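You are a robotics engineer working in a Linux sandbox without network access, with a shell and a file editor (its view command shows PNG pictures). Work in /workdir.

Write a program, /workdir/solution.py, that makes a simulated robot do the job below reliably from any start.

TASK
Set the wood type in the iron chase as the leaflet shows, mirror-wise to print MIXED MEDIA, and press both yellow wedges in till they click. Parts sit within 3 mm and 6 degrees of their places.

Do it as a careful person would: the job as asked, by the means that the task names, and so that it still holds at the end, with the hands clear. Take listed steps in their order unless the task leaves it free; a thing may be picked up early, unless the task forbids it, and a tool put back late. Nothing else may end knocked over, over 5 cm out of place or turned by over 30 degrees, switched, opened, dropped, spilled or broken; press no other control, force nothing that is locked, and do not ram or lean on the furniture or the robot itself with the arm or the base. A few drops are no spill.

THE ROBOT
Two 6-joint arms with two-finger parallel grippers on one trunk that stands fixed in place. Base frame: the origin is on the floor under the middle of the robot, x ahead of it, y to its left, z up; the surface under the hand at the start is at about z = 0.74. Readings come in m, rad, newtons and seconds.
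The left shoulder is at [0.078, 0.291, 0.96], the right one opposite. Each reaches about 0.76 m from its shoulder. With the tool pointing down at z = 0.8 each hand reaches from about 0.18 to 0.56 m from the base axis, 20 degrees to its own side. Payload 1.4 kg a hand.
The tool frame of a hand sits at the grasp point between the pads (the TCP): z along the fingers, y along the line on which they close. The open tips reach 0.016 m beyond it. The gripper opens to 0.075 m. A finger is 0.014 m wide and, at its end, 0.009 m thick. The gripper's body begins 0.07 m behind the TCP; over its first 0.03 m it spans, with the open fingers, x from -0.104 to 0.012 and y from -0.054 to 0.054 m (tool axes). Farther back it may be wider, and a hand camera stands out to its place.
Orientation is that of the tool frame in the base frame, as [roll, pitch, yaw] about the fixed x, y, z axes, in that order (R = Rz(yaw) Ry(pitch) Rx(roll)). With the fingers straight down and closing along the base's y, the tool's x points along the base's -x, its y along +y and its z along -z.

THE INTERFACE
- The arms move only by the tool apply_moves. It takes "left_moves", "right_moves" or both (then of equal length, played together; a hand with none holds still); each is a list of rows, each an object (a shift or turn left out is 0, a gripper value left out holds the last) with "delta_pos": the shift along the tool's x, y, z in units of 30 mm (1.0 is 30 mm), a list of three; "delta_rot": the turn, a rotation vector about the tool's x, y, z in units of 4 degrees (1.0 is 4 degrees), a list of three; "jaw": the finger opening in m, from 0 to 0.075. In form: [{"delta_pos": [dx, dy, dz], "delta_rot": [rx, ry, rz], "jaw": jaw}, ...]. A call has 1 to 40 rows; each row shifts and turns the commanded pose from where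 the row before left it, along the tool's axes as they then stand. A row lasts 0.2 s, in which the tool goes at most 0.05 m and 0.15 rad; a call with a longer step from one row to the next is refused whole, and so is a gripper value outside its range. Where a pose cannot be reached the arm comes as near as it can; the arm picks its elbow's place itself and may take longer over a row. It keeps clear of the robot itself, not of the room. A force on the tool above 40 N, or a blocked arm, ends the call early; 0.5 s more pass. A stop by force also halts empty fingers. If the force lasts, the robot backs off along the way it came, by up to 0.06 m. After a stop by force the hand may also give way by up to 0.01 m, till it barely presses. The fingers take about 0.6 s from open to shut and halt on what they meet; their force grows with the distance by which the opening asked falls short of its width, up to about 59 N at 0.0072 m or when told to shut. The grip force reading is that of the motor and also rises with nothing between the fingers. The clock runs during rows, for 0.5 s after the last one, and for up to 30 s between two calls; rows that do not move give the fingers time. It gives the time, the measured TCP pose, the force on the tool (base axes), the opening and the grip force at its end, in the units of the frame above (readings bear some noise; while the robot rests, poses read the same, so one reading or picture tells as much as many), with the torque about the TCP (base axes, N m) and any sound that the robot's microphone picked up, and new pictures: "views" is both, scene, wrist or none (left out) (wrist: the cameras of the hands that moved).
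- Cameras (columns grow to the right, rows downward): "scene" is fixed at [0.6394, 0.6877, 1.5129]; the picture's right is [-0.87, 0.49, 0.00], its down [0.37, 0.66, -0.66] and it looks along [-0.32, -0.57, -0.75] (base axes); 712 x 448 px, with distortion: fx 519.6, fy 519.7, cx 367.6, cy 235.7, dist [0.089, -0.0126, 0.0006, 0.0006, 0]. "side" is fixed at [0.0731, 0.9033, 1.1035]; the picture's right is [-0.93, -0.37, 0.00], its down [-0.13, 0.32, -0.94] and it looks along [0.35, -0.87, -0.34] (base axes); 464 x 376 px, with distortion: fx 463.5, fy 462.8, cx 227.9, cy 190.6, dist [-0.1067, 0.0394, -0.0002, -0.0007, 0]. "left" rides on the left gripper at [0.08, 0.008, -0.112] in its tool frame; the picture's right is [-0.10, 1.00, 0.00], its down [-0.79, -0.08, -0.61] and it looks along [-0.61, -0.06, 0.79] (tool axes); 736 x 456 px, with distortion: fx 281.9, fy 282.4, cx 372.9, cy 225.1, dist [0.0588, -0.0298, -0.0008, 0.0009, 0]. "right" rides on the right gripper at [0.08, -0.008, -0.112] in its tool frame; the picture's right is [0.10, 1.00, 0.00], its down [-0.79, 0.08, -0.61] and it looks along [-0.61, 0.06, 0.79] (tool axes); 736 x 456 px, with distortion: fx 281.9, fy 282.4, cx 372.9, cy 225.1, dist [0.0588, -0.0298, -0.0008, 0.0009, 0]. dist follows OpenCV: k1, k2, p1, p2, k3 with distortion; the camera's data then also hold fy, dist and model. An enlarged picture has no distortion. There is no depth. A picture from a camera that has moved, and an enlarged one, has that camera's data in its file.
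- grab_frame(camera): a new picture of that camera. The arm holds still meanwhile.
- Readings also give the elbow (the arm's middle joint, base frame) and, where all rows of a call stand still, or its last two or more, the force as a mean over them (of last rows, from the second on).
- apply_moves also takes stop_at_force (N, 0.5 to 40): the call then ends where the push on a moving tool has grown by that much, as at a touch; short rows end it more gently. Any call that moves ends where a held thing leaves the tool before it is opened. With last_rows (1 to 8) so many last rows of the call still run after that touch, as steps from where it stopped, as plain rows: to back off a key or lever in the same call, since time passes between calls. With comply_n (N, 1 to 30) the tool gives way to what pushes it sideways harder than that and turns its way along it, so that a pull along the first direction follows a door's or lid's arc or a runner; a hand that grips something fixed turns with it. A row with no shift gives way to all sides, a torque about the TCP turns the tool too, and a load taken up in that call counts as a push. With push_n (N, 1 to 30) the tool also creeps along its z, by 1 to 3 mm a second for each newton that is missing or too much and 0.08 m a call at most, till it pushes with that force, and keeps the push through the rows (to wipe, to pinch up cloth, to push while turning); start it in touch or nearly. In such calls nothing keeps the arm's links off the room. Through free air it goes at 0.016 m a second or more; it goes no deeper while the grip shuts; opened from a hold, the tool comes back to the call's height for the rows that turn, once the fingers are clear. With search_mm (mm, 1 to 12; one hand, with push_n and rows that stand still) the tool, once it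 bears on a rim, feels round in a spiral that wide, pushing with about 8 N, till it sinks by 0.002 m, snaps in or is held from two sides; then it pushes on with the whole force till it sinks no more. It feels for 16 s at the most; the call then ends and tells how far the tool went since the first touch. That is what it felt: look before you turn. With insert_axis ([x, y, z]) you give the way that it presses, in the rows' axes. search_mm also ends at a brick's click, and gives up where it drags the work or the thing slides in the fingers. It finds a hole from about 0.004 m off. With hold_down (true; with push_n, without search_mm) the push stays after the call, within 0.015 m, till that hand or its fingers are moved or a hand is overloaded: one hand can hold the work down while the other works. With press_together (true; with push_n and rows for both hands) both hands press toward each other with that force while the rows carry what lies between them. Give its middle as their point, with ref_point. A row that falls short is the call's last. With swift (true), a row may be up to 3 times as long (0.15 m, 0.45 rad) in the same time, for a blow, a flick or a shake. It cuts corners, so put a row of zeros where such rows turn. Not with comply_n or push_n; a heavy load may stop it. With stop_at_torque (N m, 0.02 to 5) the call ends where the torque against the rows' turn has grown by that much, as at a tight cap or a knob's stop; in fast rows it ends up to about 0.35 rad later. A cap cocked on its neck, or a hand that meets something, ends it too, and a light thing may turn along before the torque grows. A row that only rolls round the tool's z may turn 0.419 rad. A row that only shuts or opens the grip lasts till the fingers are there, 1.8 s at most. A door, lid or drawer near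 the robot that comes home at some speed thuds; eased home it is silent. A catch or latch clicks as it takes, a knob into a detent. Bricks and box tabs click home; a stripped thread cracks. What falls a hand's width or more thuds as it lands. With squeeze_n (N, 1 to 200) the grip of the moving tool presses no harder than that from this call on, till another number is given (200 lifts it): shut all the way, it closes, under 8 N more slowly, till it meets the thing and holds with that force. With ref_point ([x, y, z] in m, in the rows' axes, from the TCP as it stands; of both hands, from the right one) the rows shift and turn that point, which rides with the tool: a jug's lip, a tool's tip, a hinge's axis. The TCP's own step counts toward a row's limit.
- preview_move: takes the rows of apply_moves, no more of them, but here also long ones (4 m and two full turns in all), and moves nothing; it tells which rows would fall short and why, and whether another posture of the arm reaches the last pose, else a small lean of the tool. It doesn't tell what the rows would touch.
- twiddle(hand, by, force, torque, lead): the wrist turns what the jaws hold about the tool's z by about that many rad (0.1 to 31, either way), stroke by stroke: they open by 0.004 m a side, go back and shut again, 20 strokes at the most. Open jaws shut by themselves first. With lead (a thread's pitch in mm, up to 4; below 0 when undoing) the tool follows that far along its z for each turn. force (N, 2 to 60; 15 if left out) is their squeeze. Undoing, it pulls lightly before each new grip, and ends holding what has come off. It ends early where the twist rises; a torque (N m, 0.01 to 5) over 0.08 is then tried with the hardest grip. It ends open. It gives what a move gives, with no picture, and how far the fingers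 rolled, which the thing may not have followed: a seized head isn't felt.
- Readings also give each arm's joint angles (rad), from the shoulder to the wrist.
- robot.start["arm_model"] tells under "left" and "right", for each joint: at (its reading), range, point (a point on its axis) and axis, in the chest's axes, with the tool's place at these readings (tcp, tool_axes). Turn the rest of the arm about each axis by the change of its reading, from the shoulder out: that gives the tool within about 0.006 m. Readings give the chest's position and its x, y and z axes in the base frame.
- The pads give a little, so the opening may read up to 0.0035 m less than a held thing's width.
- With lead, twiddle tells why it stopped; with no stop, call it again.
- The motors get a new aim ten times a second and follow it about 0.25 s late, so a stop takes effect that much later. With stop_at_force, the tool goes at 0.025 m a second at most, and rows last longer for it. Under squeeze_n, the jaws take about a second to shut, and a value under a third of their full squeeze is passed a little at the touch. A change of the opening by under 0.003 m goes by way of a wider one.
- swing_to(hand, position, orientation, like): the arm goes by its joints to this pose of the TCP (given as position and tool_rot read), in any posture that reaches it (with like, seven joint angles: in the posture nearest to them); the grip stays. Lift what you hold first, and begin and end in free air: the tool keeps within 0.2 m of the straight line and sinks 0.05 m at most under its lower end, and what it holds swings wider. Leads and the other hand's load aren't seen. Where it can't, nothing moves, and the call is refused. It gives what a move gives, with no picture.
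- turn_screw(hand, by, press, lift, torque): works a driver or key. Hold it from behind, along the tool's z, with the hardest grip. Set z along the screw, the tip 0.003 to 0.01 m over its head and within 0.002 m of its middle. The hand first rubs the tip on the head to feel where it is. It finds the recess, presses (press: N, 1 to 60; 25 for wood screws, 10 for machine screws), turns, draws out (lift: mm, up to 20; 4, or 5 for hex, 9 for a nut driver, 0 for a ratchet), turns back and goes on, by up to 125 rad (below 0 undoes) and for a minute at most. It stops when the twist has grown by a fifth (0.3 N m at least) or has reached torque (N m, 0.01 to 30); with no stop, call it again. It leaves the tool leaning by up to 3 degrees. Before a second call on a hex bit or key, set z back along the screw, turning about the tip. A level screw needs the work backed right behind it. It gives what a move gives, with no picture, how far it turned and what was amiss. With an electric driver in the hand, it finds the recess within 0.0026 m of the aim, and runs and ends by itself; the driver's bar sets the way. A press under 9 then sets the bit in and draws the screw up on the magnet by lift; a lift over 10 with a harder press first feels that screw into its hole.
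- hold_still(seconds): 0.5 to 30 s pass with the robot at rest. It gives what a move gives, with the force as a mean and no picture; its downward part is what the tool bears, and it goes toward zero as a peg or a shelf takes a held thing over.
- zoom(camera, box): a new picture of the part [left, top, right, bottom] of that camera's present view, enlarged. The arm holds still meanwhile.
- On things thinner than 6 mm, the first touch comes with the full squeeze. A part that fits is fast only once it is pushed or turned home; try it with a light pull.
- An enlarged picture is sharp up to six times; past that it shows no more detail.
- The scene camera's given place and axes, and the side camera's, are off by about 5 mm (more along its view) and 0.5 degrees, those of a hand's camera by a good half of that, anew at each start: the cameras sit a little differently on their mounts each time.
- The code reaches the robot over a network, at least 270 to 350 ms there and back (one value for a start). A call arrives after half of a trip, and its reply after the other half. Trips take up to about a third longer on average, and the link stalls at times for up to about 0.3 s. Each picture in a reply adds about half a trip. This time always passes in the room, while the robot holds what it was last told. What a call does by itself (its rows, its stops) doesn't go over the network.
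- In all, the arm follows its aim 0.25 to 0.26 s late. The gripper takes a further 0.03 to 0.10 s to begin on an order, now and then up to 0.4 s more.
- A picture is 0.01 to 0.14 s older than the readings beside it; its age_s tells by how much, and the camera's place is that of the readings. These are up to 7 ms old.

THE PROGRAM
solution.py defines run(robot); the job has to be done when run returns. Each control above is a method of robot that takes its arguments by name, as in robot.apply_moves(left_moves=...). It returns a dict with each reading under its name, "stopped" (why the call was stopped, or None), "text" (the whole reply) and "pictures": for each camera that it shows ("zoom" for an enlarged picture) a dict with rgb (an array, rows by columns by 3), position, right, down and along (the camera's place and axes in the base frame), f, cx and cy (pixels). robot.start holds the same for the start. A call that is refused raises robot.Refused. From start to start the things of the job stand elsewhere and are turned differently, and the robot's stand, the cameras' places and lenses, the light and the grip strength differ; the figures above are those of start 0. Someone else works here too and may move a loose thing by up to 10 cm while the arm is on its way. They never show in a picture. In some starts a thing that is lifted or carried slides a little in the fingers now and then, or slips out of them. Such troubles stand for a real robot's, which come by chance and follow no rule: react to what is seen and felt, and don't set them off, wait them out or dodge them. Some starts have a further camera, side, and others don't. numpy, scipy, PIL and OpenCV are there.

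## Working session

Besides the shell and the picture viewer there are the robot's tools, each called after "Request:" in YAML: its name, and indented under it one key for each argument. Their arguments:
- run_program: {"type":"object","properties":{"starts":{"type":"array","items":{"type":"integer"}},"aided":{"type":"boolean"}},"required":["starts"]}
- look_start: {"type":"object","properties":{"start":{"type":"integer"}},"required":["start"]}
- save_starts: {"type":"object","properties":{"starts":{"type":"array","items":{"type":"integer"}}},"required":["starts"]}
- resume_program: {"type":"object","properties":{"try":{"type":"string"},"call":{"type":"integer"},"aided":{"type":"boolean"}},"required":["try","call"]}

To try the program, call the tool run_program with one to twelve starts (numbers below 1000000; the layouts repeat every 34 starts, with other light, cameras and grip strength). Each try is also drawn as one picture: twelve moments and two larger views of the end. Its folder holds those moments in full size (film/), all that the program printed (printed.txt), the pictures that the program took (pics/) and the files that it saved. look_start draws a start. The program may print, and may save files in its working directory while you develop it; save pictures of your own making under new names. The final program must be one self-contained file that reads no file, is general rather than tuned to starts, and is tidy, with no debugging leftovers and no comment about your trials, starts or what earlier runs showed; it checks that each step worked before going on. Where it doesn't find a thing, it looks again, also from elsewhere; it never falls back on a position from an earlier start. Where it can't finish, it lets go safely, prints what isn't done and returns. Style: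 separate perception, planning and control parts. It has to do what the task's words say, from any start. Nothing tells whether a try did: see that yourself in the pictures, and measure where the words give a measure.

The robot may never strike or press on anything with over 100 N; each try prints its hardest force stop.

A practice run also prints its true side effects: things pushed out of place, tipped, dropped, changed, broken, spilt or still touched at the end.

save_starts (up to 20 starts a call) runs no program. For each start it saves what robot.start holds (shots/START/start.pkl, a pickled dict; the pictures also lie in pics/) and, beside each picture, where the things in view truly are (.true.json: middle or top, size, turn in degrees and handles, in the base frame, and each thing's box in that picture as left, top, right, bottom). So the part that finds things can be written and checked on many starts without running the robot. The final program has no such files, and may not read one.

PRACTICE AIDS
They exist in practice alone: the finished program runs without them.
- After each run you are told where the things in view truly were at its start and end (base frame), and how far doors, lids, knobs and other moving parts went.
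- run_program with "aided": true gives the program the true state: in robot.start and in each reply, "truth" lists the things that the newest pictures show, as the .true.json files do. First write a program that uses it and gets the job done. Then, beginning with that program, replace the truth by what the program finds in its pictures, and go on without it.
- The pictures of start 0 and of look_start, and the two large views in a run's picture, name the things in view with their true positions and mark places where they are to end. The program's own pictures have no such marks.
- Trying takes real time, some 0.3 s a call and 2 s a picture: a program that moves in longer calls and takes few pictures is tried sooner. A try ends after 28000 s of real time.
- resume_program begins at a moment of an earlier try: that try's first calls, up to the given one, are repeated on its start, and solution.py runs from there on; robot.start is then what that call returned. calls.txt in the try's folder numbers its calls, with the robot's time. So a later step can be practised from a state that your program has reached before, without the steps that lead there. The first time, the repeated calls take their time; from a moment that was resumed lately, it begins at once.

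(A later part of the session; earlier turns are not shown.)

```bash
cd /workdir; ls runs/032_start53; cat runs/032_start53/printed.txt | head; cat src/c_edges.py src/d_search.py
```

```text
calls.txt
film
film.png
log.txt
pics
printed.txt
sends.pkl
shots.pkl
solution.py
Setback: the spacing bar lies otherwise than thought.
Setback: the yellow wedge does not go in.
The type is set and both wedges have clicked.


# ======================================================================================
# Perception: fitting the edges of a known shape to a picture
# ======================================================================================

class Picture:
    """A picture with its lens, the camera's pose, and a mask of what the robot itself hides."""

    def __init__(self, data):
        self.rgb = cv2.GaussianBlur(np.asarray(data["rgb"], np.float32), (0, 0), 0.7)
        self.focal = np.array([data["f"], data.get("fy", data["f"])], float)
        self.centre = np.array([data["cx"], data["cy"]], float)
        self.dist = np.array(data.get("dist", np.zeros(5)), float)
        axes = np.array([data["right"], data["down"], data["along"]], float).T
        self.camera = pose(data["position"], Rotation.from_matrix(axes).as_matrix())
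        self.hidden = np.zeros(self.rgb.shape[:2], np.uint8)
        self.slopes = {}

    def project(self, points):
        local = (points - self.camera[:3, 3]) @ self.camera[:3, :3]
        flat = local[..., :2] / np.maximum(local[..., 2:], 1e-3)
        if self.dist.any():
            k1, k2, p1, p2, k3 = self.dist
            x, y = flat[..., 0], flat[..., 1]
            r2 = np.minimum(x * x + y * y, 2.6)
            radial = 1 + r2 * (k1 + r2 * (k2 + r2 * k3))
            flat = np.stack([x * radial + 2 * p1 * x * y + p2 * (r2 + 2 * x * x),
                             y * radial + 2 * p2 * x * y + p1 * (r2 + 2 * y * y)], -1)
        return flat * self.focal + self.centre

    def point_at(self, pixel, height):
        """Where the ray through a pixel meets a level plane."""
        lens = np.array([[self.focal[0], 0, self.centre[0]], [0, self.focal[1], self.centre[1]], [0, 0, 1]])
        flat = cv2.undistortPoints(np.array([[pixel]], float), lens, self.dist)[0, 0]
        ray = self.camera[:3, :3] @ np.r_[flat, 1]
        return self.camera[:3, 3] + ray * (height - self.camera[2, 3]) / min(ray[2], -1e-3)

    def detail(self, point):
        """Pixels to a millimetre at a point."""
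        return self.focal[0] * MM / max((point - self.camera[:3, 3]) @ self.camera[:3, 2], 0.02)

    def hide(self, hulls, margin=2):
        for corners in hulls:
            ahead = corners[apply(inverse(self.camera), corners)[:, 2] > 0.02]
            if len(ahead):
                pixels = np.clip(self.project(ahead), -4000, 4000).round().astype(np.int32)
                cv2.fillConvexPoly(self.hidden, cv2.convexHull(pixels), 1)
        self.hidden = cv2.dilate(self.hidden, np.ones((2 * margin + 1,) * 2, np.uint8))

    def shows(self, pixels, border=3):
        height, width = self.hidden.shape
        u, v = pixels[..., 0], pixels[..., 1]
        inside = (u >= border) & (u < width - 1 - border) & (v >= border) & (v < height - 1 - border)
        rows = np.clip(v + 0.5, 0, height - 1).astype(int)
        columns = np.clip(u + 0.5, 0, width - 1).astype(int)
        return inside & (self.hidden[rows, columns] == 0)

    def sample(self, pixels):
        pixels = pixels.astype(np.float32)
        return cv2.remap(self.rgb, pixels[..., 0], pixels[..., 1], cv2.INTER_LINEAR,
                         borderMode=cv2.BORDER_REPLICATE)

    def colour_falls(self, shrink):
        """How the colours fall to the right and downward in the shrunk picture, for their brightness."""
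        if shrink not in self.slopes:
            small = cv2.GaussianBlur(self.rgb, (0, 0), 1.1 * shrink)[::shrink, ::shrink]
            falls = np.dstack([cv2.Sobel(small, -1, 1, 0, ksize=1), cv2.Sobel(small, -1, 0, 1, ksize=1)])
            weight = (1.0 - self.hidden[::shrink, ::shrink]) / (small.mean(-1) + 25)
            self.slopes[shrink] = (-falls * weight[..., None]).astype(np.float32)
        return self.slopes[shrink]


@dataclass
class Edges:
    """The edge points of a shape that a camera can see, and their share of all that face it."""
    index: np.ndarray
    point: np.ndarray
    pixel: np.ndarray
    across: np.ndarray
    colour: np.ndarray
    trust: np.ndarray
    share: float


def behind_boxes(points, eye, boxes):
    """Which points are hidden from the eye by one of the (pose, low corner, high corner) boxes."""
    hidden = np.zeros(len(points), bool)
    for frame, low, high in boxes:
        into = inverse(frame)
        start, ray = apply(into, points), (eye - points) @ into[:3, :3].T + 1e-12
        near, far = (low - start) / ray, (high - start) / ray
        enter, leave = np.minimum(near, far).max(1), np.maximum(near, far).min(1)
        hidden |= (leave > np.maximum(enter, 0)) & (enter < 1)
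    return hidden


def behind_letter(outline, ray, beyond):
    """Which edge points on top of a block have no wood in sight beside them, on the eye's side or beyond."""
    run = ray[:, :2] / np.maximum(ray[:, 2:], 0.1) * np.where(beyond, -RELIEF, RELIEF)[:, None]
    spots = outline.point[:, :2] / MM + 0.6 * outline.second[:, :2] + np.multiply.outer((0.6, 1.2), run)
    columns, rows = np.clip(spots / STENCIL_CELL + STENCIL_SIZE / 2, 0, STENCIL_SIZE - 1).astype(int).T
    return outline.stencil[rows, columns].any(1) & (outline.first[:, 2] > 0.9) & (ray[:, 2] > 0)


def visible_edges(picture, outline, frame, blockers=()):
    """The edges of an outline at the given pose that neither the hand nor one of the boxes hides."""
    eye = picture.camera[:3, 3]
    ray = unit(apply(inverse(frame), eye) - outline.point)
    first, second = (ray * outline.first).sum(1), (ray * outline.second).sum(1)
    raised = outline.relief > 0
    crease = (first > 0) & (second > 0) & ~raised
    seen = np.where(crease, np.minimum(first, second) > 0.12, np.maximum(first, second) > 0)
    seen = np.where(raised, first > 0.15, seen)
    if outline.stencil is not None:
        seen &= ~behind_letter(outline, ray, raised & (second <= 0))
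    sharpness = (outline.first * outline.second).sum(1, keepdims=True)
    leaving = np.where(first[:, None] > 0, outline.second - sharpness * outline.first,
                       outline.first - sharpness * outline.second)
    side = unit(np.cross(outline.tangent, ray))
    side *= np.sign((side * leaving).sum(1, keepdims=True))
    between = outline.first + outline.second
    point = outline.point + outline.radius[:, None] * (np.where(crease[:, None], unit(between), side) - between)
    point = point - (outline.relief * (second > 0))[:, None] * outline.first
    placed = apply(frame, point)
    pixel = picture.project(placed)
    trust = np.where(crease, outline.crease_trust, outline.trust)
    whole = trust[seen].sum()
    seen &= picture.shows(pixel)
    cargo = [(frame @ place, low, high) for place, low, high in outline.cargo]
    seen[seen] = ~behind_boxes(placed[seen], eye, [*blockers, *cargo])
    point, pixel, placed = point[seen], pixel[seen], placed[seen]
    along = unit(picture.project(placed + 0.2 * MM * outline.tangent[seen] @ frame[:3, :3].T) - pixel)
    across = along[:, ::-1] * (1, -1)
    outside = picture.project(placed + 0.2 * MM * side[seen] @ frame[:3, :3].T) - pixel
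    across *= np.sign((across * outside).sum(1, keepdims=True))
    colour = np.where(crease[:, None], outline.crease_colour, outline.colour)[seen]
    return Edges(np.flatnonzero(seen), point, pixel, across, colour, trust[seen], trust[seen].sum() / max(whole, 1))


def edge_strength(fall, level, colour):
    """How well a fall of colour across an edge suits the expected one; no colour means any change."""
    expected = (fall * colour).sum(-1)
    anything = 0.6 * np.sqrt((fall * fall).mean(-1))
    return np.where(np.abs(colour).sum(-1) > 0, expected, anything) / (level + 25)


def find_edges(picture, edges, reach):
    """Looks across each edge point for the real edge: its offset in pixels and its strength, 0 to 1."""
    half = int(np.ceil(2 * reach)) + 2
    steps = np.arange(-half, half + 1.0)
    line = edges.pixel[:, None] + steps[:, None] * edges.across[:, None]
    along = edges.across[:, None, ::-1] * (1, -1)
    profile = (picture.sample(line - along) + picture.sample(line) + picture.sample(line + along)) / 3
    level = (profile[:, :-2] + profile[:, 2:]).mean(-1) / 2
    fall = profile[:, :-2] - profile[:, 2:]
    steps = steps[1:-1]
    raw = edge_strength(fall, 75.0, edges.colour[:, None])
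    strength = np.maximum(raw, 0) * 100 / (level + 25)
    strength = strength / (strength + 0.12)
    peak = (raw[:, 1:-1] >= raw[:, :-2]) & (raw[:, 1:-1] > raw[:, 2:]) & picture.shows(line[:, 2:-2], 0)
    merit = peak * strength[:, 1:-1] ** 2 * np.exp(-0.5 * (steps[1:-1] / reach) ** 2)
    best, rows = merit.argmax(1) + 1, np.arange(len(merit))
    before, here, after = raw[rows, best - 1], raw[rows, best], raw[rows, best + 1]
    fraction = np.clip(0.5 * (after - before) / np.maximum(2 * here - before - after, 1e-9), -0.5, 0.5)
    return steps[best] + fraction, strength[rows, best] * (merit.max(1) > 0)


def edge_slopes(picture, edges, frame):
    """Pixels by which each edge point moves across itself for each part of a twist of the shape."""
    placed = apply(frame, edges.point)
    gradient = np.stack([((picture.project(placed + 1e-5 * axis) - edges.pixel) * edges.across).sum(1) / 1e-5
                         for axis in (X, Y, Z)], 1) @ frame[:3, :3]
    return np.c_[gradient, np.cross(edges.point, gradient)]


def stiffness(shifts, angles):
    """Information matrix of a pose that is known within these millimetres and degrees."""
    spread = np.r_[np.broadcast_to(shifts, 3) * MM, np.broadcast_to(angles, 3) * DEG]
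    return np.diag(spread ** -2.0)


@dataclass
class Fit:
    """A fitted pose, how well the visible edges agree with it (0 to 1), and what share of them is visible."""
    frame: np.ndarray
    score: float = 0.0
    share: float = 0.0
    covariance: np.ndarray = field(default_factory=lambda: np.eye(6))

    def is_fair(self):
        """Whether it is good enough for a thing that was expected about there."""
        return self.score > 0.62 and self.share > 0.3


def fit_outline(picture, outline, start, prior, belief, blockers=(), reaches=(5, 4, 3, 3, 2, 2, 1.5, 1.2, 1.2)):
    """Moves an outline from start onto its edges; belief says how firmly it is tied to the prior pose."""
    frame, information = start, belief
    for reach in reaches:
        edges = visible_edges(picture, outline, frame, blockers)
        if len(edges.point) < 12:
            return Fit(start)
        offset, strength = find_edges(picture, edges, reach)
        slopes = edge_slopes(picture, edges, frame)
        base = edges.trust * strength ** 2 / (0.8 * reach) ** 2
        away, twist = to_twist(inverse(prior) @ frame), np.zeros(6)
        for width in (1.5 * reach, reach, 0.6 * reach, 0.5 * reach):
            weight = base / (1 + ((offset - slopes @ twist) / width) ** 2) ** 2
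            information = slopes.T @ (weight[:, None] * slopes) + belief
            twist = np.linalg.solve(information, slopes.T @ (weight * offset) - belief @ away)
        frame = frame @ from_twist(twist)
    agreement = np.minimum(strength / 0.6, 1) * np.exp(-0.5 * ((offset - slopes @ twist) / 0.8) ** 2)
    return Fit(frame, float(np.average(agreement, weights=edges.trust)), edges.share, np.linalg.inv(information))


# ======================================================================================
# Perception: searching a picture
# ======================================================================================

CELL = 2.5 * MM
MAP_CORNER, MAP_SHAPE = np.array([0.10, -0.72]), (304, 576)
MAP_POINTS = MAP_CORNER + CELL * np.moveaxis(np.indices(MAP_SHAPE), 0, -1)
CLOSE_FIT, WIDE_FIT = (3, 2, 2, 1.5, 1.2, 1.2), (7, 5, 4, 3, 3, 2, 2, 1.5, 1.2, 1.2)


def overhead(picture, height):
    """The colours of a level plane on the map's grid, and the cells that the picture shows."""
    points = np.dstack([MAP_POINTS, np.full(MAP_SHAPE, height)])
    pixels = picture.project(points)
    steep = unit(picture.camera[:3, 3] - points)[..., 2] > 0.35
    return picture.sample(pixels), picture.shows(pixels) & steep


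def peaks(response, spacing, least):
    """Cells where the response is highest within the spacing, the strongest first."""
    size = int(spacing / CELL) * 2 + 1
    cells = np.argwhere((response >= cv2.dilate(response, np.ones((size, size)))) & (response > least))
    return sorted(map(tuple, cells), key=lambda cell: -response[cell])


def lumps(picture, region, known):
    """Points of the region where the colours are as busy as on a small part, the busiest first;
    what the known boxes cover does not count."""
    colours, seen = overhead(picture, MAT_TOP + 20 * MM)
    if not (seen & region).any():
        return []
    red, green, blue = np.moveaxis(colours, -1, 0)
    busy = np.max([np.abs(channel - cv2.GaussianBlur(channel, (0, 0), 4 * MM / CELL))
                   for channel in (red, 1.5 * blue - 0.75 * red, 1.5 * (green - blue))], 0)
    cells = np.c_[MAP_POINTS[seen], np.full(seen.sum(), MAT_TOP + 20 * MM)]
    eye = picture.camera[:3, 3]
    busy[seen] *= ~behind_boxes(cells + 0.05 * unit(cells - eye), eye, known)
    total, weight = (cv2.GaussianBlur((image * seen).astype(np.float32), (0, 0), 12 * MM / CELL) for image in (busy, 1))
    response = total / (weight + 0.05) / (np.median(colours[seen]) + 20) * (seen & region)
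    return [np.r_[MAP_POINTS[cell], MAT_TOP + 20 * MM] for cell in peaks(response.astype(np.float32), 16 * MM, 0.11)]


def strips(picture, region, length, width, height):
    """Poses of the three most marked reddish strips of this size in the region."""
    colours, seen = overhead(picture, MAT_TOP + height)
    redness = ((colours[..., 0] - colours[..., 1]) / (colours.sum(-1) + 30) * seen).astype(np.float32)
    side, across = max(MAP_SHAPE), round((width + 8 * MM) / CELL)
    best, best_angle = np.zeros(MAP_SHAPE, np.float32), np.zeros(MAP_SHAPE)
    for angle in range(0, 180, 5):
        spin = cv2.getRotationMatrix2D((MAP_SHAPE[1] / 2, MAP_SHAPE[0] / 2), angle, 1)
        spin[1, 2] += (side - MAP_SHAPE[0]) / 2
        turned = cv2.blur(cv2.warpAffine(redness, spin, (side, side)), (3, int(width / CELL) - 1))
        ridge = turned - np.maximum(np.roll(turned, across, 0), np.roll(turned, -across, 0))
        ridge = cv2.blur(np.sqrt(np.maximum(ridge - 0.02, 0)), (int(length / CELL), 1))
        ridge = cv2.warpAffine(ridge, spin, MAP_SHAPE[::-1], flags=cv2.WARP_INVERSE_MAP | cv2.INTER_LINEAR)
        best_angle[ridge > best] = 90 - angle
        best = np.maximum(best, ridge)
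    return [shift(*MAP_POINTS[cell], MAT_TOP) @ turn(Z, best_angle[cell] * DEG)
            for cell in peaks((best * region).astype(np.float32), 0.04, 0.15)[:3]]


def slide(picture, outline, frame, radius, blockers=(), heights=(0.0,), points=60):
    """The shift of an outline, level within the radius, that suits the picture best, and how well."""
    edges = visible_edges(picture, outline, frame, blockers)
    if edges.share < 0.2:
        return 0.0, frame
    shrink = max(1, round(1.2 * picture.detail(frame[:3, 3])))
    falls, some = picture.colour_falls(shrink), slice(None, None, max(1, len(edges.trust) // points))
    steps = np.linspace(-radius, radius, 2 * int(radius / (1.4 * MM)) + 1)
    shifts = np.stack(np.meshgrid(steps, steps, heights), -1).reshape(-1, 3)
    placed, pixel = apply(frame, edges.point[some]), edges.pixel[some, None]
    slopes = (picture.project(placed[:, None] + MM * np.eye(3)) - pixel) / MM
    columns, rows = np.moveaxis(((pixel + shifts @ slopes) / shrink + 0.5).astype(int), -1, 0)
    cells = np.clip(rows, 0, falls.shape[0] - 1) * falls.shape[1] + np.clip(columns, 0, falls.shape[1] - 1)
    plain = ~edges.colour[some].any(1)
    colour = np.where(plain[:, None], 0.2, edges.colour[some])
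    weights = (edges.across[some, :, None] * colour[:, None]).reshape(-1, 6, 1).astype(np.float32)
    strength = (falls.reshape(-1, 6).take(cells, 0) @ weights)[..., 0]
    strength[plain] = np.abs(strength[plain])
    total = edges.trust[some] @ (strength / (np.abs(strength) + 0.12)) / edges.trust[some].sum()
    return float(total.max()), pose(shifts[total.argmax()]) @ frame


def is_yellow(colours):
    """Which colours are a wedge's yellow; it pales in bright light."""
    _, green, blue = colours.T
    return green - blue > np.minimum(0.34, 0.42 - 0.00085 * green) * (green + blue + 20)


def is_yellow_at(picture, point):
    around = point + np.c_[np.reshape(np.indices((7, 7)).T - 3, (-1, 2)) * 3 * MM, np.full(49, -5 * MM)]
    return is_yellow(picture.sample(picture.project(around)[None])[0]).mean() > 0.15


def is_green(red, green, blue):
    return (green > 1.1 * red + 3) & (green > blue)


def top_colours(picture, kind, frame, extent=0.3):
    """Colours at the visible points of the inner part of that face of a part which points up."""
    points = np.array(list(itertools.product(np.linspace(-extent, extent, 5), repeat=3)))
    up = np.abs(frame[2, :3]).argmax()
    points[:, up] = 0.5 * np.sign(frame[2, up])
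    pixels = picture.project(apply(frame, (points + (0, 0, 0.5)) * kind.size))
    return picture.sample(pixels[None])[0][picture.shows(pixels)]


def has_its_colours(picture, kind, frame):
    """Since other things could lend the edges, a wedge must be yellow on top, a fallen block plain
    and not yellow, and an upright letter must show none of the mat's green."""
    if kind is WEDGE or frame[2, 2] < 0.3:
        colours = top_colours(picture, kind, frame)
        return (len(colours) >= 20 and (is_yellow(colours).mean() > 0.5) == (kind is WEDGE)
                and (kind is WEDGE or colours[:, 0].std() < 0.2 * colours[:, 0].mean()))
    colours = top_colours(picture, kind, frame, 0.38)
    return kind.outline.stencil is None or (is_green(*colours.T) & (colours[:, 1] > 55)).sum() <= 0.12 * len(colours)


def fit_kind(picture, kind, frame, belief, blockers=(), reaches=WIDE_FIT):
    fit = fit_outline(picture, kind.outline, frame, frame, belief, blockers, reaches)
    fit.score *= has_its_colours(picture, kind, fit.frame)
    return fit


def best_fit(picture, guesses, radius, belief, blockers=(), keep=3):
    """The best of several (kind, pose) guesses: all are slid into place, the most promising are fitted."""
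    slid = sorted(((*slide(picture, kind.outline, frame, radius, blockers), kind) for kind, frame in guesses),
                  key=lambda entry: -entry[0])
    fits = [(kind, fit_kind(picture, kind, frame, belief, blockers)) for _, frame, kind in slid[:keep]]
    return max(fits, key=lambda entry: entry[1].score, default=(None, Fit(np.eye(4))))


def refit(picture, kind, frame, radius, belief, blockers=(), swing=0.0):
    """Finds a thing again near where it was, turned by up to the swing."""
    turns = np.arange(-(swing // (5 * DEG)), swing // (5 * DEG) + 1) * 5 * DEG
    guesses = [(kind, pose(frame[:3, 3], rotation(Z * angle) @ frame[:3, :3])) for angle in turns]
    return best_fit(picture, guesses, radius, belief, blockers, keep=2)[1]


def refit_long(picture, outline, frame, radius, belief, blockers=()):
    """Finds a long thing again: first by its long edges, then lengthwise by the few edges across it."""
    def merit(moved):
        edges = visible_edges(picture, outline, moved, blockers)
        if len(edges.index) == 0:
            return 0.0
        reach = max(1.0, 0.5 * picture.detail(moved[:3, 3]))
        offset, strength = find_edges(picture, edges, reach)
        crosswise = np.abs(outline.tangent[edges.index, 0]) < 0.5
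        return (edges.trust * (strength * np.exp(-0.5 * (offset / reach) ** 2) - 0.15))[crosswise].sum()

    _, slid = slide(picture, outline, frame, radius, blockers, np.linspace(-0.6, 0.6, 7) * radius, 150)
    fit = max((fit_outline(picture, outline, start, frame, belief, blockers, WIDE_FIT) for start in (frame, slid)),
              key=lambda fit: fit.score)
    level = fit.frame @ shift(-(inverse(frame) @ fit.frame)[0, 3])
    along = max(np.arange(-1.5 * radius, 1.5 * radius, MM), key=lambda x: merit(level @ shift(x)) - abs(x) / 0.03)
    return max(fit_outline(picture, outline, level @ shift(along), frame, belief, blockers, CLOSE_FIT), fit,
               key=lambda fit: fit.score)


def try_leaning(picture, kind, fit, blockers=()):
    """Fits a part once more from several leans, since it may rest on an edge."""
    top, fits = shift(z=kind.size[2]), [fit]
    for axis in (X, -X, Y, -Y):
        start = pose(apply(fit.frame, top[:3, 3]), rotation(axis * 12 * DEG) @ fit.frame[:3, :3]) @ inverse(top)
        fits.append(fit_kind(picture, kind, start, stiffness(6, 8), blockers))
    return max(fits, key=lambda other: other.score + 0.04 * (other is fit))


def guesses_at(picture, point, kind, rests, floors):
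    """Poses of a kind, resting in these ways at these heights, in which its top appears where the point does."""
    for rest, floor in itertools.product(rests, floors):
        top = picture.point_at(picture.project(point), floor + np.abs(rest[2, :3]) @ kind.size)
        for angle in np.arange(0, (kind.period if abs(rest[2, 2]) > 0.9 else 2 * np.pi) - 0.01, 15 * DEG):
            yield kind, shift(*top[:2], floor) @ turn(Z, angle) @ rest


def identify(picture, point, kinds, floors, blockers=()):
    """Which of the kinds is near the point, and how: a wedge in any way, a block only upright."""
    yellow = is_yellow_at(picture, point)
    guesses = [guess for kind in kinds if (kind is WEDGE) == yellow
               for guess in guesses_at(picture, point, kind, kind.rests()[:4 if yellow else 1], floors)]
    kind, fit = best_fit(picture, guesses, 14 * MM, stiffness(6, 6), blockers, keep=3 + len(floors) + 2 * yellow)
    return kind, try_leaning(picture, kind, fit, blockers) if 0.45 < fit.score < 0.8 else fit


def shows_figure(picture, kind, frame):
    """Whether a block's figure faces the camera; a wedge needs none to be told apart."""
    return kind is WEDGE or unit(picture.camera[:3, 3] - apply(frame, kind.size * Z)) @ frame[:3, 2] > 0.2


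def evidence(picture, kind, fit):
    """A fit's score, which counts for less if it rests on a block's body alone."""
    return fit.score - 0.1 * (not shows_figure(picture, kind, fit.frame))


def identify_fallen(picture, point, kind, floors, blockers=()):
    """How a block of this kind lies near the point if it has fallen over: first its box, then its figure's side."""
    guesses = list(guesses_at(picture, point, kind, kind.rests()[1:4], floors))
    box = best_fit(picture, guesses, 16 * MM, stiffness(5, 5), blockers, keep=8)[1]
    halves = [about(kind.size * (0, 0, 0.5), turn(axis, np.pi)) for axis in (X, Y, Z)]
    fits = [fit_kind(picture, kind, box.frame @ half, stiffness(4, 4), blockers) for half in halves if box.score > 0.5]
    return max([box] + fits, key=lambda fit: evidence(picture, kind, fit))


def identify_leaning(picture, point, kinds, floor, blockers=()):
    """Which of the kinds leans steeply near the point, and how."""
    guesses = [guess for kind in kinds if (kind is WEDGE) == is_yellow_at(picture, point)
               for guess in guesses_at(picture, point, kind, kind.leans(), [floor])]
    return best_fit(picture, guesses, 16 * MM, stiffness(6, 8), blockers, keep=12)


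def squared_up(hold, kind):
    """A part's pose in the tool's frame once the pads have centred it and turned it square to them."""
    middle, across = kind.size * (0, 0, 0.5), hold[:3, np.abs(hold[1, :3]).argmax()]
    skew = np.cross(across * np.sign(across[1]), Y)
    squaring = rotation(unit(skew) * np.arcsin(np.linalg.norm(skew)))
    return pose(apply(hold, middle) * (1, 0, 1), squaring @ hold[:3, :3]) @ pose(-middle)


def fit_held(picture, kind, tool, hold, blockers=()):
    """Fits a part between the pads, where it can only have slid along them or rolled between them."""
    across = np.abs(hold[1, :3]) > 0.7
    belief = stiffness(np.where(across, 1, 4), np.where(across, 1.5 if kind is BAR else 5, 1.5))
    best = unmoved = fit_kind(picture, kind, tool @ hold, belief, blockers)
    for roll, drop in itertools.product((0, -8, 8), (0, 5)):
        if best.score < 0.75:
            start = tool @ about(FINGERTIP - 4 * MM * Z, turn(Y, roll * DEG)) @ shift(z=drop * MM) @ hold
            fit = refit(picture, kind, start, 6 * MM, belief, blockers)
            if fit.score > best.score and mismatch(fit.frame, tool @ hold) < 16 * MM:
                best = fit
    return best if best.score > max(unmoved.score + 0.1, 0.7) else unmoved


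def find_chase(picture, region):
    marks = strips(picture, region, 0.06, 0.011, 0.017)
    guesses = [(CHASE, mark @ turn(Z, angle * DEG) @ inverse(RED_MARK))
               for mark in marks for angle in (-4, 0, 4, 176, 180, 184)]
    return best_fit(picture, guesses, 14 * MM, stiffness(20, 4))[1]


def find_bar(picture, region, blockers=()):
    """Finds the bar; it is taken to lie on its narrow side only if that fits clearly better."""
    frames = [strip @ shift(along) @ turn(Z, angle * DEG) for strip in strips(picture, region, 0.186, 0.018, 0.010)
              for along in (-0.025, 0, 0.025) for angle in (-2, 0, 2)]
    flat, on_edge = (best_fit(picture, [(BAR, frame @ rest) for frame in frames], 14 * MM, stiffness(6, (5, 3, 5)),
                              blockers)[1] for rest in BAR.rests()[::2])
    return on_edge if on_edge.score > flat.score + 0.08 else flat


def find_mount(data, side, gap):
    """Where the camera sits on the hand, from the fingers' edges in its picture."""
    picture = Picture(data)
    picture.camera = nominal_mount(side)
    fit = fit_outline(picture, finger_outline(gap), np.eye(4), np.eye(4), stiffness(2.7, 0.3), reaches=WIDE_FIT)
    return Fit(inverse(fit.frame) @ picture.camera, fit.score)
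```

```bash
cd /workdir; cat src/f_kinematics.py src/g_calibration.py src/h_arm.py
```

```text
# ======================================================================================
# Planning: the arm's kinematics
# ======================================================================================

SHOULDER_AXIS, SHOULDER_OUT, SHOULDER_HEIGHT = (0.06, 0.30), 0.02, 0.96
UPPER_ARM, FOREARM, FOREARM_BEND = 0.264, np.hypot(0.245, 0.06), np.arctan2(0.06, 0.245)
WRIST_LINK, WRIST_TO_TOOL = 0.074, np.array([0.044, 0.0, 0.1663])
PITCH_LIMIT, ROLL_LIMIT = 1.515, 2.04
JOINT_DOUBT = np.array([1.0, 1.5, 1.5, 2.0, 2.0, 2.0]) * DEG
DOWN = np.diag([-1.0, 1.0, -1.0, 1.0])


@dataclass(eq=False)
class Linkage:
    """An arm as the planner sees it; offsets lead from the joints' readings to their true angles."""
    side: str
    offsets: np.ndarray


def shoulder(side):
    return np.array([SHOULDER_AXIS[0], SIDES[side] * SHOULDER_AXIS[1], SHOULDER_HEIGHT])


def forward(side, joints):
    """Tool pose for the joints: swivel, shoulder, elbow, and the wrist's pitch, yaw and roll."""
    swivel, upper, elbow, pitch, yaw, roll = joints
    lower, tilt = upper + elbow - FOREARM_BEND, upper + elbow + pitch - np.pi
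    out = SHOULDER_OUT + UPPER_ARM * np.sin(upper) + FOREARM * np.sin(lower) - WRIST_LINK * np.sin(tilt)
    up = UPPER_ARM * np.cos(upper) + FOREARM * np.cos(lower) - WRIST_LINK * np.cos(tilt)
    return (pose(shoulder(side)) @ turn(Z, swivel) @ shift(out, 0, up) @ turn(Y, tilt) @ turn(X, yaw)
            @ turn(Z, roll) @ DOWN @ pose(WRIST_TO_TOOL))


def solve(side, tools):
    """Joints for one tool pose or a stack of them, and by how much the arm could stretch further."""
    axes = tools[..., :3, :3]
    wrist = tools[..., :3, 3] - axes @ WRIST_TO_TOOL - shoulder(side)
    swivel = np.arctan2(wrist[..., 1], wrist[..., 0])
    cos, sin = np.cos(swivel)[..., None], np.sin(swivel)[..., None]
    outward = cos * axes[..., 0, :] + sin * axes[..., 1, :]
    sideways = cos * axes[..., 1, :] - sin * axes[..., 0, :]
    tilt = np.arctan2(-outward[..., 2], -axes[..., 2, 2])
    yaw = np.arcsin(np.clip(sideways[..., 2], -1, 1))
    roll = np.arctan2(-sideways[..., 0], sideways[..., 1])
    out = np.hypot(wrist[..., 0], wrist[..., 1]) - SHOULDER_OUT + WRIST_LINK * np.sin(tilt)
    up = wrist[..., 2] + WRIST_LINK * np.cos(tilt)
    span = np.hypot(out, up)
    bend = np.arccos(np.clip((span ** 2 - UPPER_ARM ** 2 - FOREARM ** 2) / (2 * UPPER_ARM * FOREARM), -1, 1))
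    upper = np.arctan2(out, up) - np.arctan2(FOREARM * np.sin(bend), UPPER_ARM + FOREARM * np.cos(bend))
    elbow = bend + FOREARM_BEND
    joints = np.stack([swivel, upper, elbow, tilt + np.pi - upper - elbow, yaw, roll], -1)
    return joints, UPPER_ARM + FOREARM - span


def jacobian(side, joints):
    """Shift and turn of the tool, in the base's axes, for each joint."""
    tool, columns = forward(side, joints), []
    for nudge in np.eye(6) * 1e-5:
        columns.append(difference(forward(side, joints + nudge), tool) / 1e-5)
    return np.array(columns).T


def difference(frame, other):
    """Shift and turn, in the base's axes, that lead from the other pose to this one."""
    return np.r_[frame[:3, 3] - other[:3, 3], rotation_vector(frame[:3, :3] @ other[:3, :3].T)]


def displaced(frame, change):
    return pose(frame[:3, 3] + change[:3], rotation(change[3:]) @ frame[:3, :3])


def upright(x, y, z, yaw=0.0, pitch=0.0):
    """The tool pointing down with the camera toward -x, then pitched toward +x and turned by yaw."""
    return shift(x, y, z) @ turn(Z, yaw) @ turn(Y, -pitch) @ DOWN


def between(side, start, end, pace):
    """Poses that lead evenly by the joints from start to end, with the height changing evenly too.

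    A nearly stretched arm gets more of them, since a swift elbow would take the tool off its way.
    """
    first, last = solve(side, start)[0], solve(side, end)[0]
    sweep = jacobian(side, (first + last) / 2) @ (last - first)
    count = int(np.ceil(max(np.linalg.norm(sweep[:3]) / pace, np.linalg.norm(sweep[3:]) / min(0.11, 7 * pace),
                            abs(last[2] - first[2]) / (2 * pace), 1)))
    tools = []
    for part in np.arange(1, count + 1) / count:
        tools.append(forward(side, first + part * (last - first)))
        tools[-1][2, 3] = start[2, 3] + part * (end[2, 3] - start[2, 3])
    return tools


# ======================================================================================
# Perception: what the joints' readings are off by
# ======================================================================================

@dataclass
class Sighting:
    """The chase as a hand's camera saw it: the joints' readings, and the chase in the tool's frame."""
    side: str
    joints: np.ndarray
    chase: np.ndarray
    covariance: np.ndarray


def calibrate(sightings):
    """Offsets of each arm's joints, and the chase's pose, with which all sightings agree on a level chase."""
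    first = forward(sightings[0].side, sightings[0].joints) @ sightings[0].chase
    slack = np.linalg.inv(stiffness(2.0, 0.3))
    scales = [np.linalg.inv(np.linalg.cholesky(0.1 * seen.covariance + slack)) for seen in sightings]

    def unpack(values):
        return dict(zip(SIDES, values[:12].reshape(2, 6))), shift(*values[12:15]) @ turn(Z, values[15])

    def errors(values):
        offsets, frame = unpack(values)
        misses = [scale @ to_twist(inverse(forward(seen.side, seen.joints + offsets[seen.side]) @ seen.chase) @ frame)
                  for seen, scale in zip(sightings, scales)]
        return np.concatenate(misses + [values[:12] / np.tile(JOINT_DOUBT, 2), [(values[14] - MAT_TOP) / (1.5 * MM)]])

    return unpack(least_squares(errors, np.r_[np.zeros(12), first[:3, 3], heading(first)],
                                loss="soft_l1", f_scale=2.5, x_scale=0.01).x)


# ======================================================================================
# Control: one arm
# ======================================================================================

FAST, GENTLE = 0.036, 0.005
SHIFT_UNIT, TURN_UNIT, MOST_ROWS = 0.03, 4 * DEG, 40
JOINT_STOPS = np.array([np.inf, np.inf, np.inf, PITCH_LIMIT, np.inf, ROLL_LIMIT])
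CLOSE_UP = [140, 0, 600, 285]


class JointPlay:
    """Learns how far each joint trails its aim: a steady sag plus friction against the motion."""

    def __init__(self):
        self.state = np.r_[np.zeros(6), 0.25, 0.75, 0.45, 0.25, 0.35, 0.3] * DEG
        self.noise = np.array([0.1, 0.2, 0.3, 0.3, 0.13, 0.1]) * DEG
        self.covariance = np.diag(np.repeat((0.3, 0.12), 6) * DEG) ** 2

    def lead(self, motion):
        return self.state[:6] + self.state[6:] * np.tanh(motion / (0.06 * DEG))

    def doubt(self, sag, friction):
        """Widens the uncertainty by these shares of the noise."""
        self.covariance += np.diag(np.r_[sag * self.noise, friction * self.noise]) ** 2

    def learn(self, lag, motion, wobble):
        """Takes in the lag after a motion; wobble is a mix of joints by which the arm may miss its aim anyway."""
        moved = np.abs(motion) > 0.15 * DEG
        rows = np.c_[np.eye(6), np.diag(np.sign(motion))][moved]
        noise = (np.diag(self.noise ** 2) + np.outer(wobble, wobble))[np.ix_(moved, moved)]
        gain = self.covariance @ rows.T @ np.linalg.inv(rows @ self.covariance @ rows.T + noise)
        self.state += gain @ (lag[moved] - rows @ self.state)
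        self.covariance -= gain @ rows @ self.covariance


class Arm(Linkage):
    """An arm with its gripper and camera; clicks counts those heard during its calls."""

    def __init__(self, robot, side):
        super().__init__(side, np.zeros(6))
        self.robot, self.clicks = robot, 0
        self.take(robot.start)
        self.play, self.aim = JointPlay(), self.read
        mount = find_mount(robot.start["pictures"][side], side, self.gap)
        self.mount = mount.frame if mount.score > 0.6 else nominal_mount(side)
        self.told_mount = inverse(self.read) @ Picture(robot.start["pictures"][side]).camera

    def take(self, reply):
        """Takes over the readings of a reply."""
        angles = reply[f"{self.side}_tool_rot"]
        self.read = pose(reply[f"{self.side}_position"], Rotation.from_euler("xyz", angles).as_matrix())
        self.gap = reply[f"{self.side}_finger_gap"]

    def call(self, control, **arguments):
        reply = getattr(self.robot, control)(**arguments)
        self.clicks += any(sound in str(reply.get("heard")) for sound in ("snap", "click"))
        return reply

    def read_joints(self):
        return solve(self.side, self.read)[0]

    def tool(self):
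        return forward(self.side, self.read_joints() + self.offsets)

    def look(self, box=CLOSE_UP):
        """A new picture of the hand's camera: the box enlarged, or without one the whole view."""
        if box is None:
            picture = Picture(self.call("grab_frame", camera=self.side)["pictures"][self.side])
        else:
            picture = Picture(self.call("zoom", camera=self.side, box=list(box))["pictures"]["zoom"])
        self.read = picture.camera @ inverse(self.told_mount)
        picture.camera = self.tool() @ self.mount
        picture.hide([apply(self.tool(), hull) for hull in hand_hulls(self.gap)] + [PLATFORM_TOP])
        return picture

    def sighting(self, fit):
        """A list with the sighting of the chase that a good fit in the newest picture stands for, else an empty one."""
        if fit.score < 0.78 or fit.share < 0.45:
            return []
        return [Sighting(self.side, self.read_joints(), inverse(self.tool()) @ fit.frame, fit.covariance)]

    def send(self, aims, jaw=None):
        """Leads the commanded pose through the aims; False if the arm was stopped or held back."""
        rows = []
        for aim in aims:
            twist = to_twist(inverse(self.aim) @ aim)
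            count = int(np.ceil(max(np.linalg.norm(twist[:3]) / 0.048, np.linalg.norm(twist[3:]) / 0.145, 1)))
            for left in range(count, 0, -1):
                step = to_twist(inverse(self.aim) @ aim) / left
                self.aim = self.aim @ from_twist(step)
                rows.append({"delta_pos": (step[:3] / SHIFT_UNIT).tolist(),
                             "delta_rot": (step[3:] / TURN_UNIT).tolist()})
        if jaw is not None:
            rows[0]["jaw"] = float(np.clip(jaw, 0, WIDEST))
        for first in range(0, len(rows), MOST_ROWS):
            reply = self.call("apply_moves", **{f"{self.side}_moves": rows[first:first + MOST_ROWS]})
            self.take(reply)
            if reply["stopped"] or "out of reach" in reply["text"] or "would meet" in reply["text"]:
                self.aim = self.read
                self.play.doubt(2, 0)
                return False
        return True

    def aim_for(self, joints, motion):
        return forward(self.side, np.clip(joints + self.play.lead(motion), -JOINT_STOPS, JOINT_STOPS))

    def follow(self, tools, pace=FAST, touching=False, jaw=None):
        """Moves the tool through the poses, each joint led by as much as it is known to trail."""
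        start = joints = self.read_joints()
        aims = []
        for tool in tools:
            steps = between(self.side, forward(self.side, joints + self.offsets), tool, pace)
            for number, step in enumerate(solve(self.side, np.array(steps))[0] - self.offsets):
                motion = (step - joints) * len(steps)
                aims += [self.aim_for(angles, motion) for angles in ([step] if number else [joints, step])]
                joints = step
        done = self.send(aims, jaw)
        change = min(0.13 + np.abs(self.read_joints() - start).max(), 0.4)
        self.play.doubt(change, change / 4)
        if done and not touching:
            slopes = jacobian(self.side, joints)
            nod = np.linalg.lstsq(slopes, np.r_[np.zeros(3), 0.4 * DEG * slopes[3:, 1]], rcond=0.005)[0]
            self.play.learn(solve(self.side, self.aim)[0] - self.read_joints(), motion, nod)
        return done

    def settle(self, tool, within, pace=2 * GENTLE):
        """Moves to a pose in free air until the readings agree with it.

        If the tool stays above the pose, it has met something, and its lag teaches nothing.
        """
        learnt = copy.deepcopy(self.play)
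        for tries in range(5):
            self.play.doubt(0.2 * tries, 0.2 * tries)
            self.follow([tool], pace)
            if self.miss(tool) < within * (1 + tries / 8):
                return
            if tries and self.tool()[2, 3] - tool[2, 3] > 8 * MM:
                break
        if self.tool()[2, 3] - tool[2, 3] > 3.5 * MM:
            self.play = learnt
        self.play.doubt(1, 0)

    def miss(self, tool):
        return mismatch(self.tool(), tool)

    def set_jaw(self, jaw, pressing=False):
        """Opens or shuts the fingers, with the arm resting where it is or else pressing on."""
        self.send([self.aim if pressing else self.aim_for(self.read_joints(), np.zeros(6))] * 3, jaw)
        return self.gap
```

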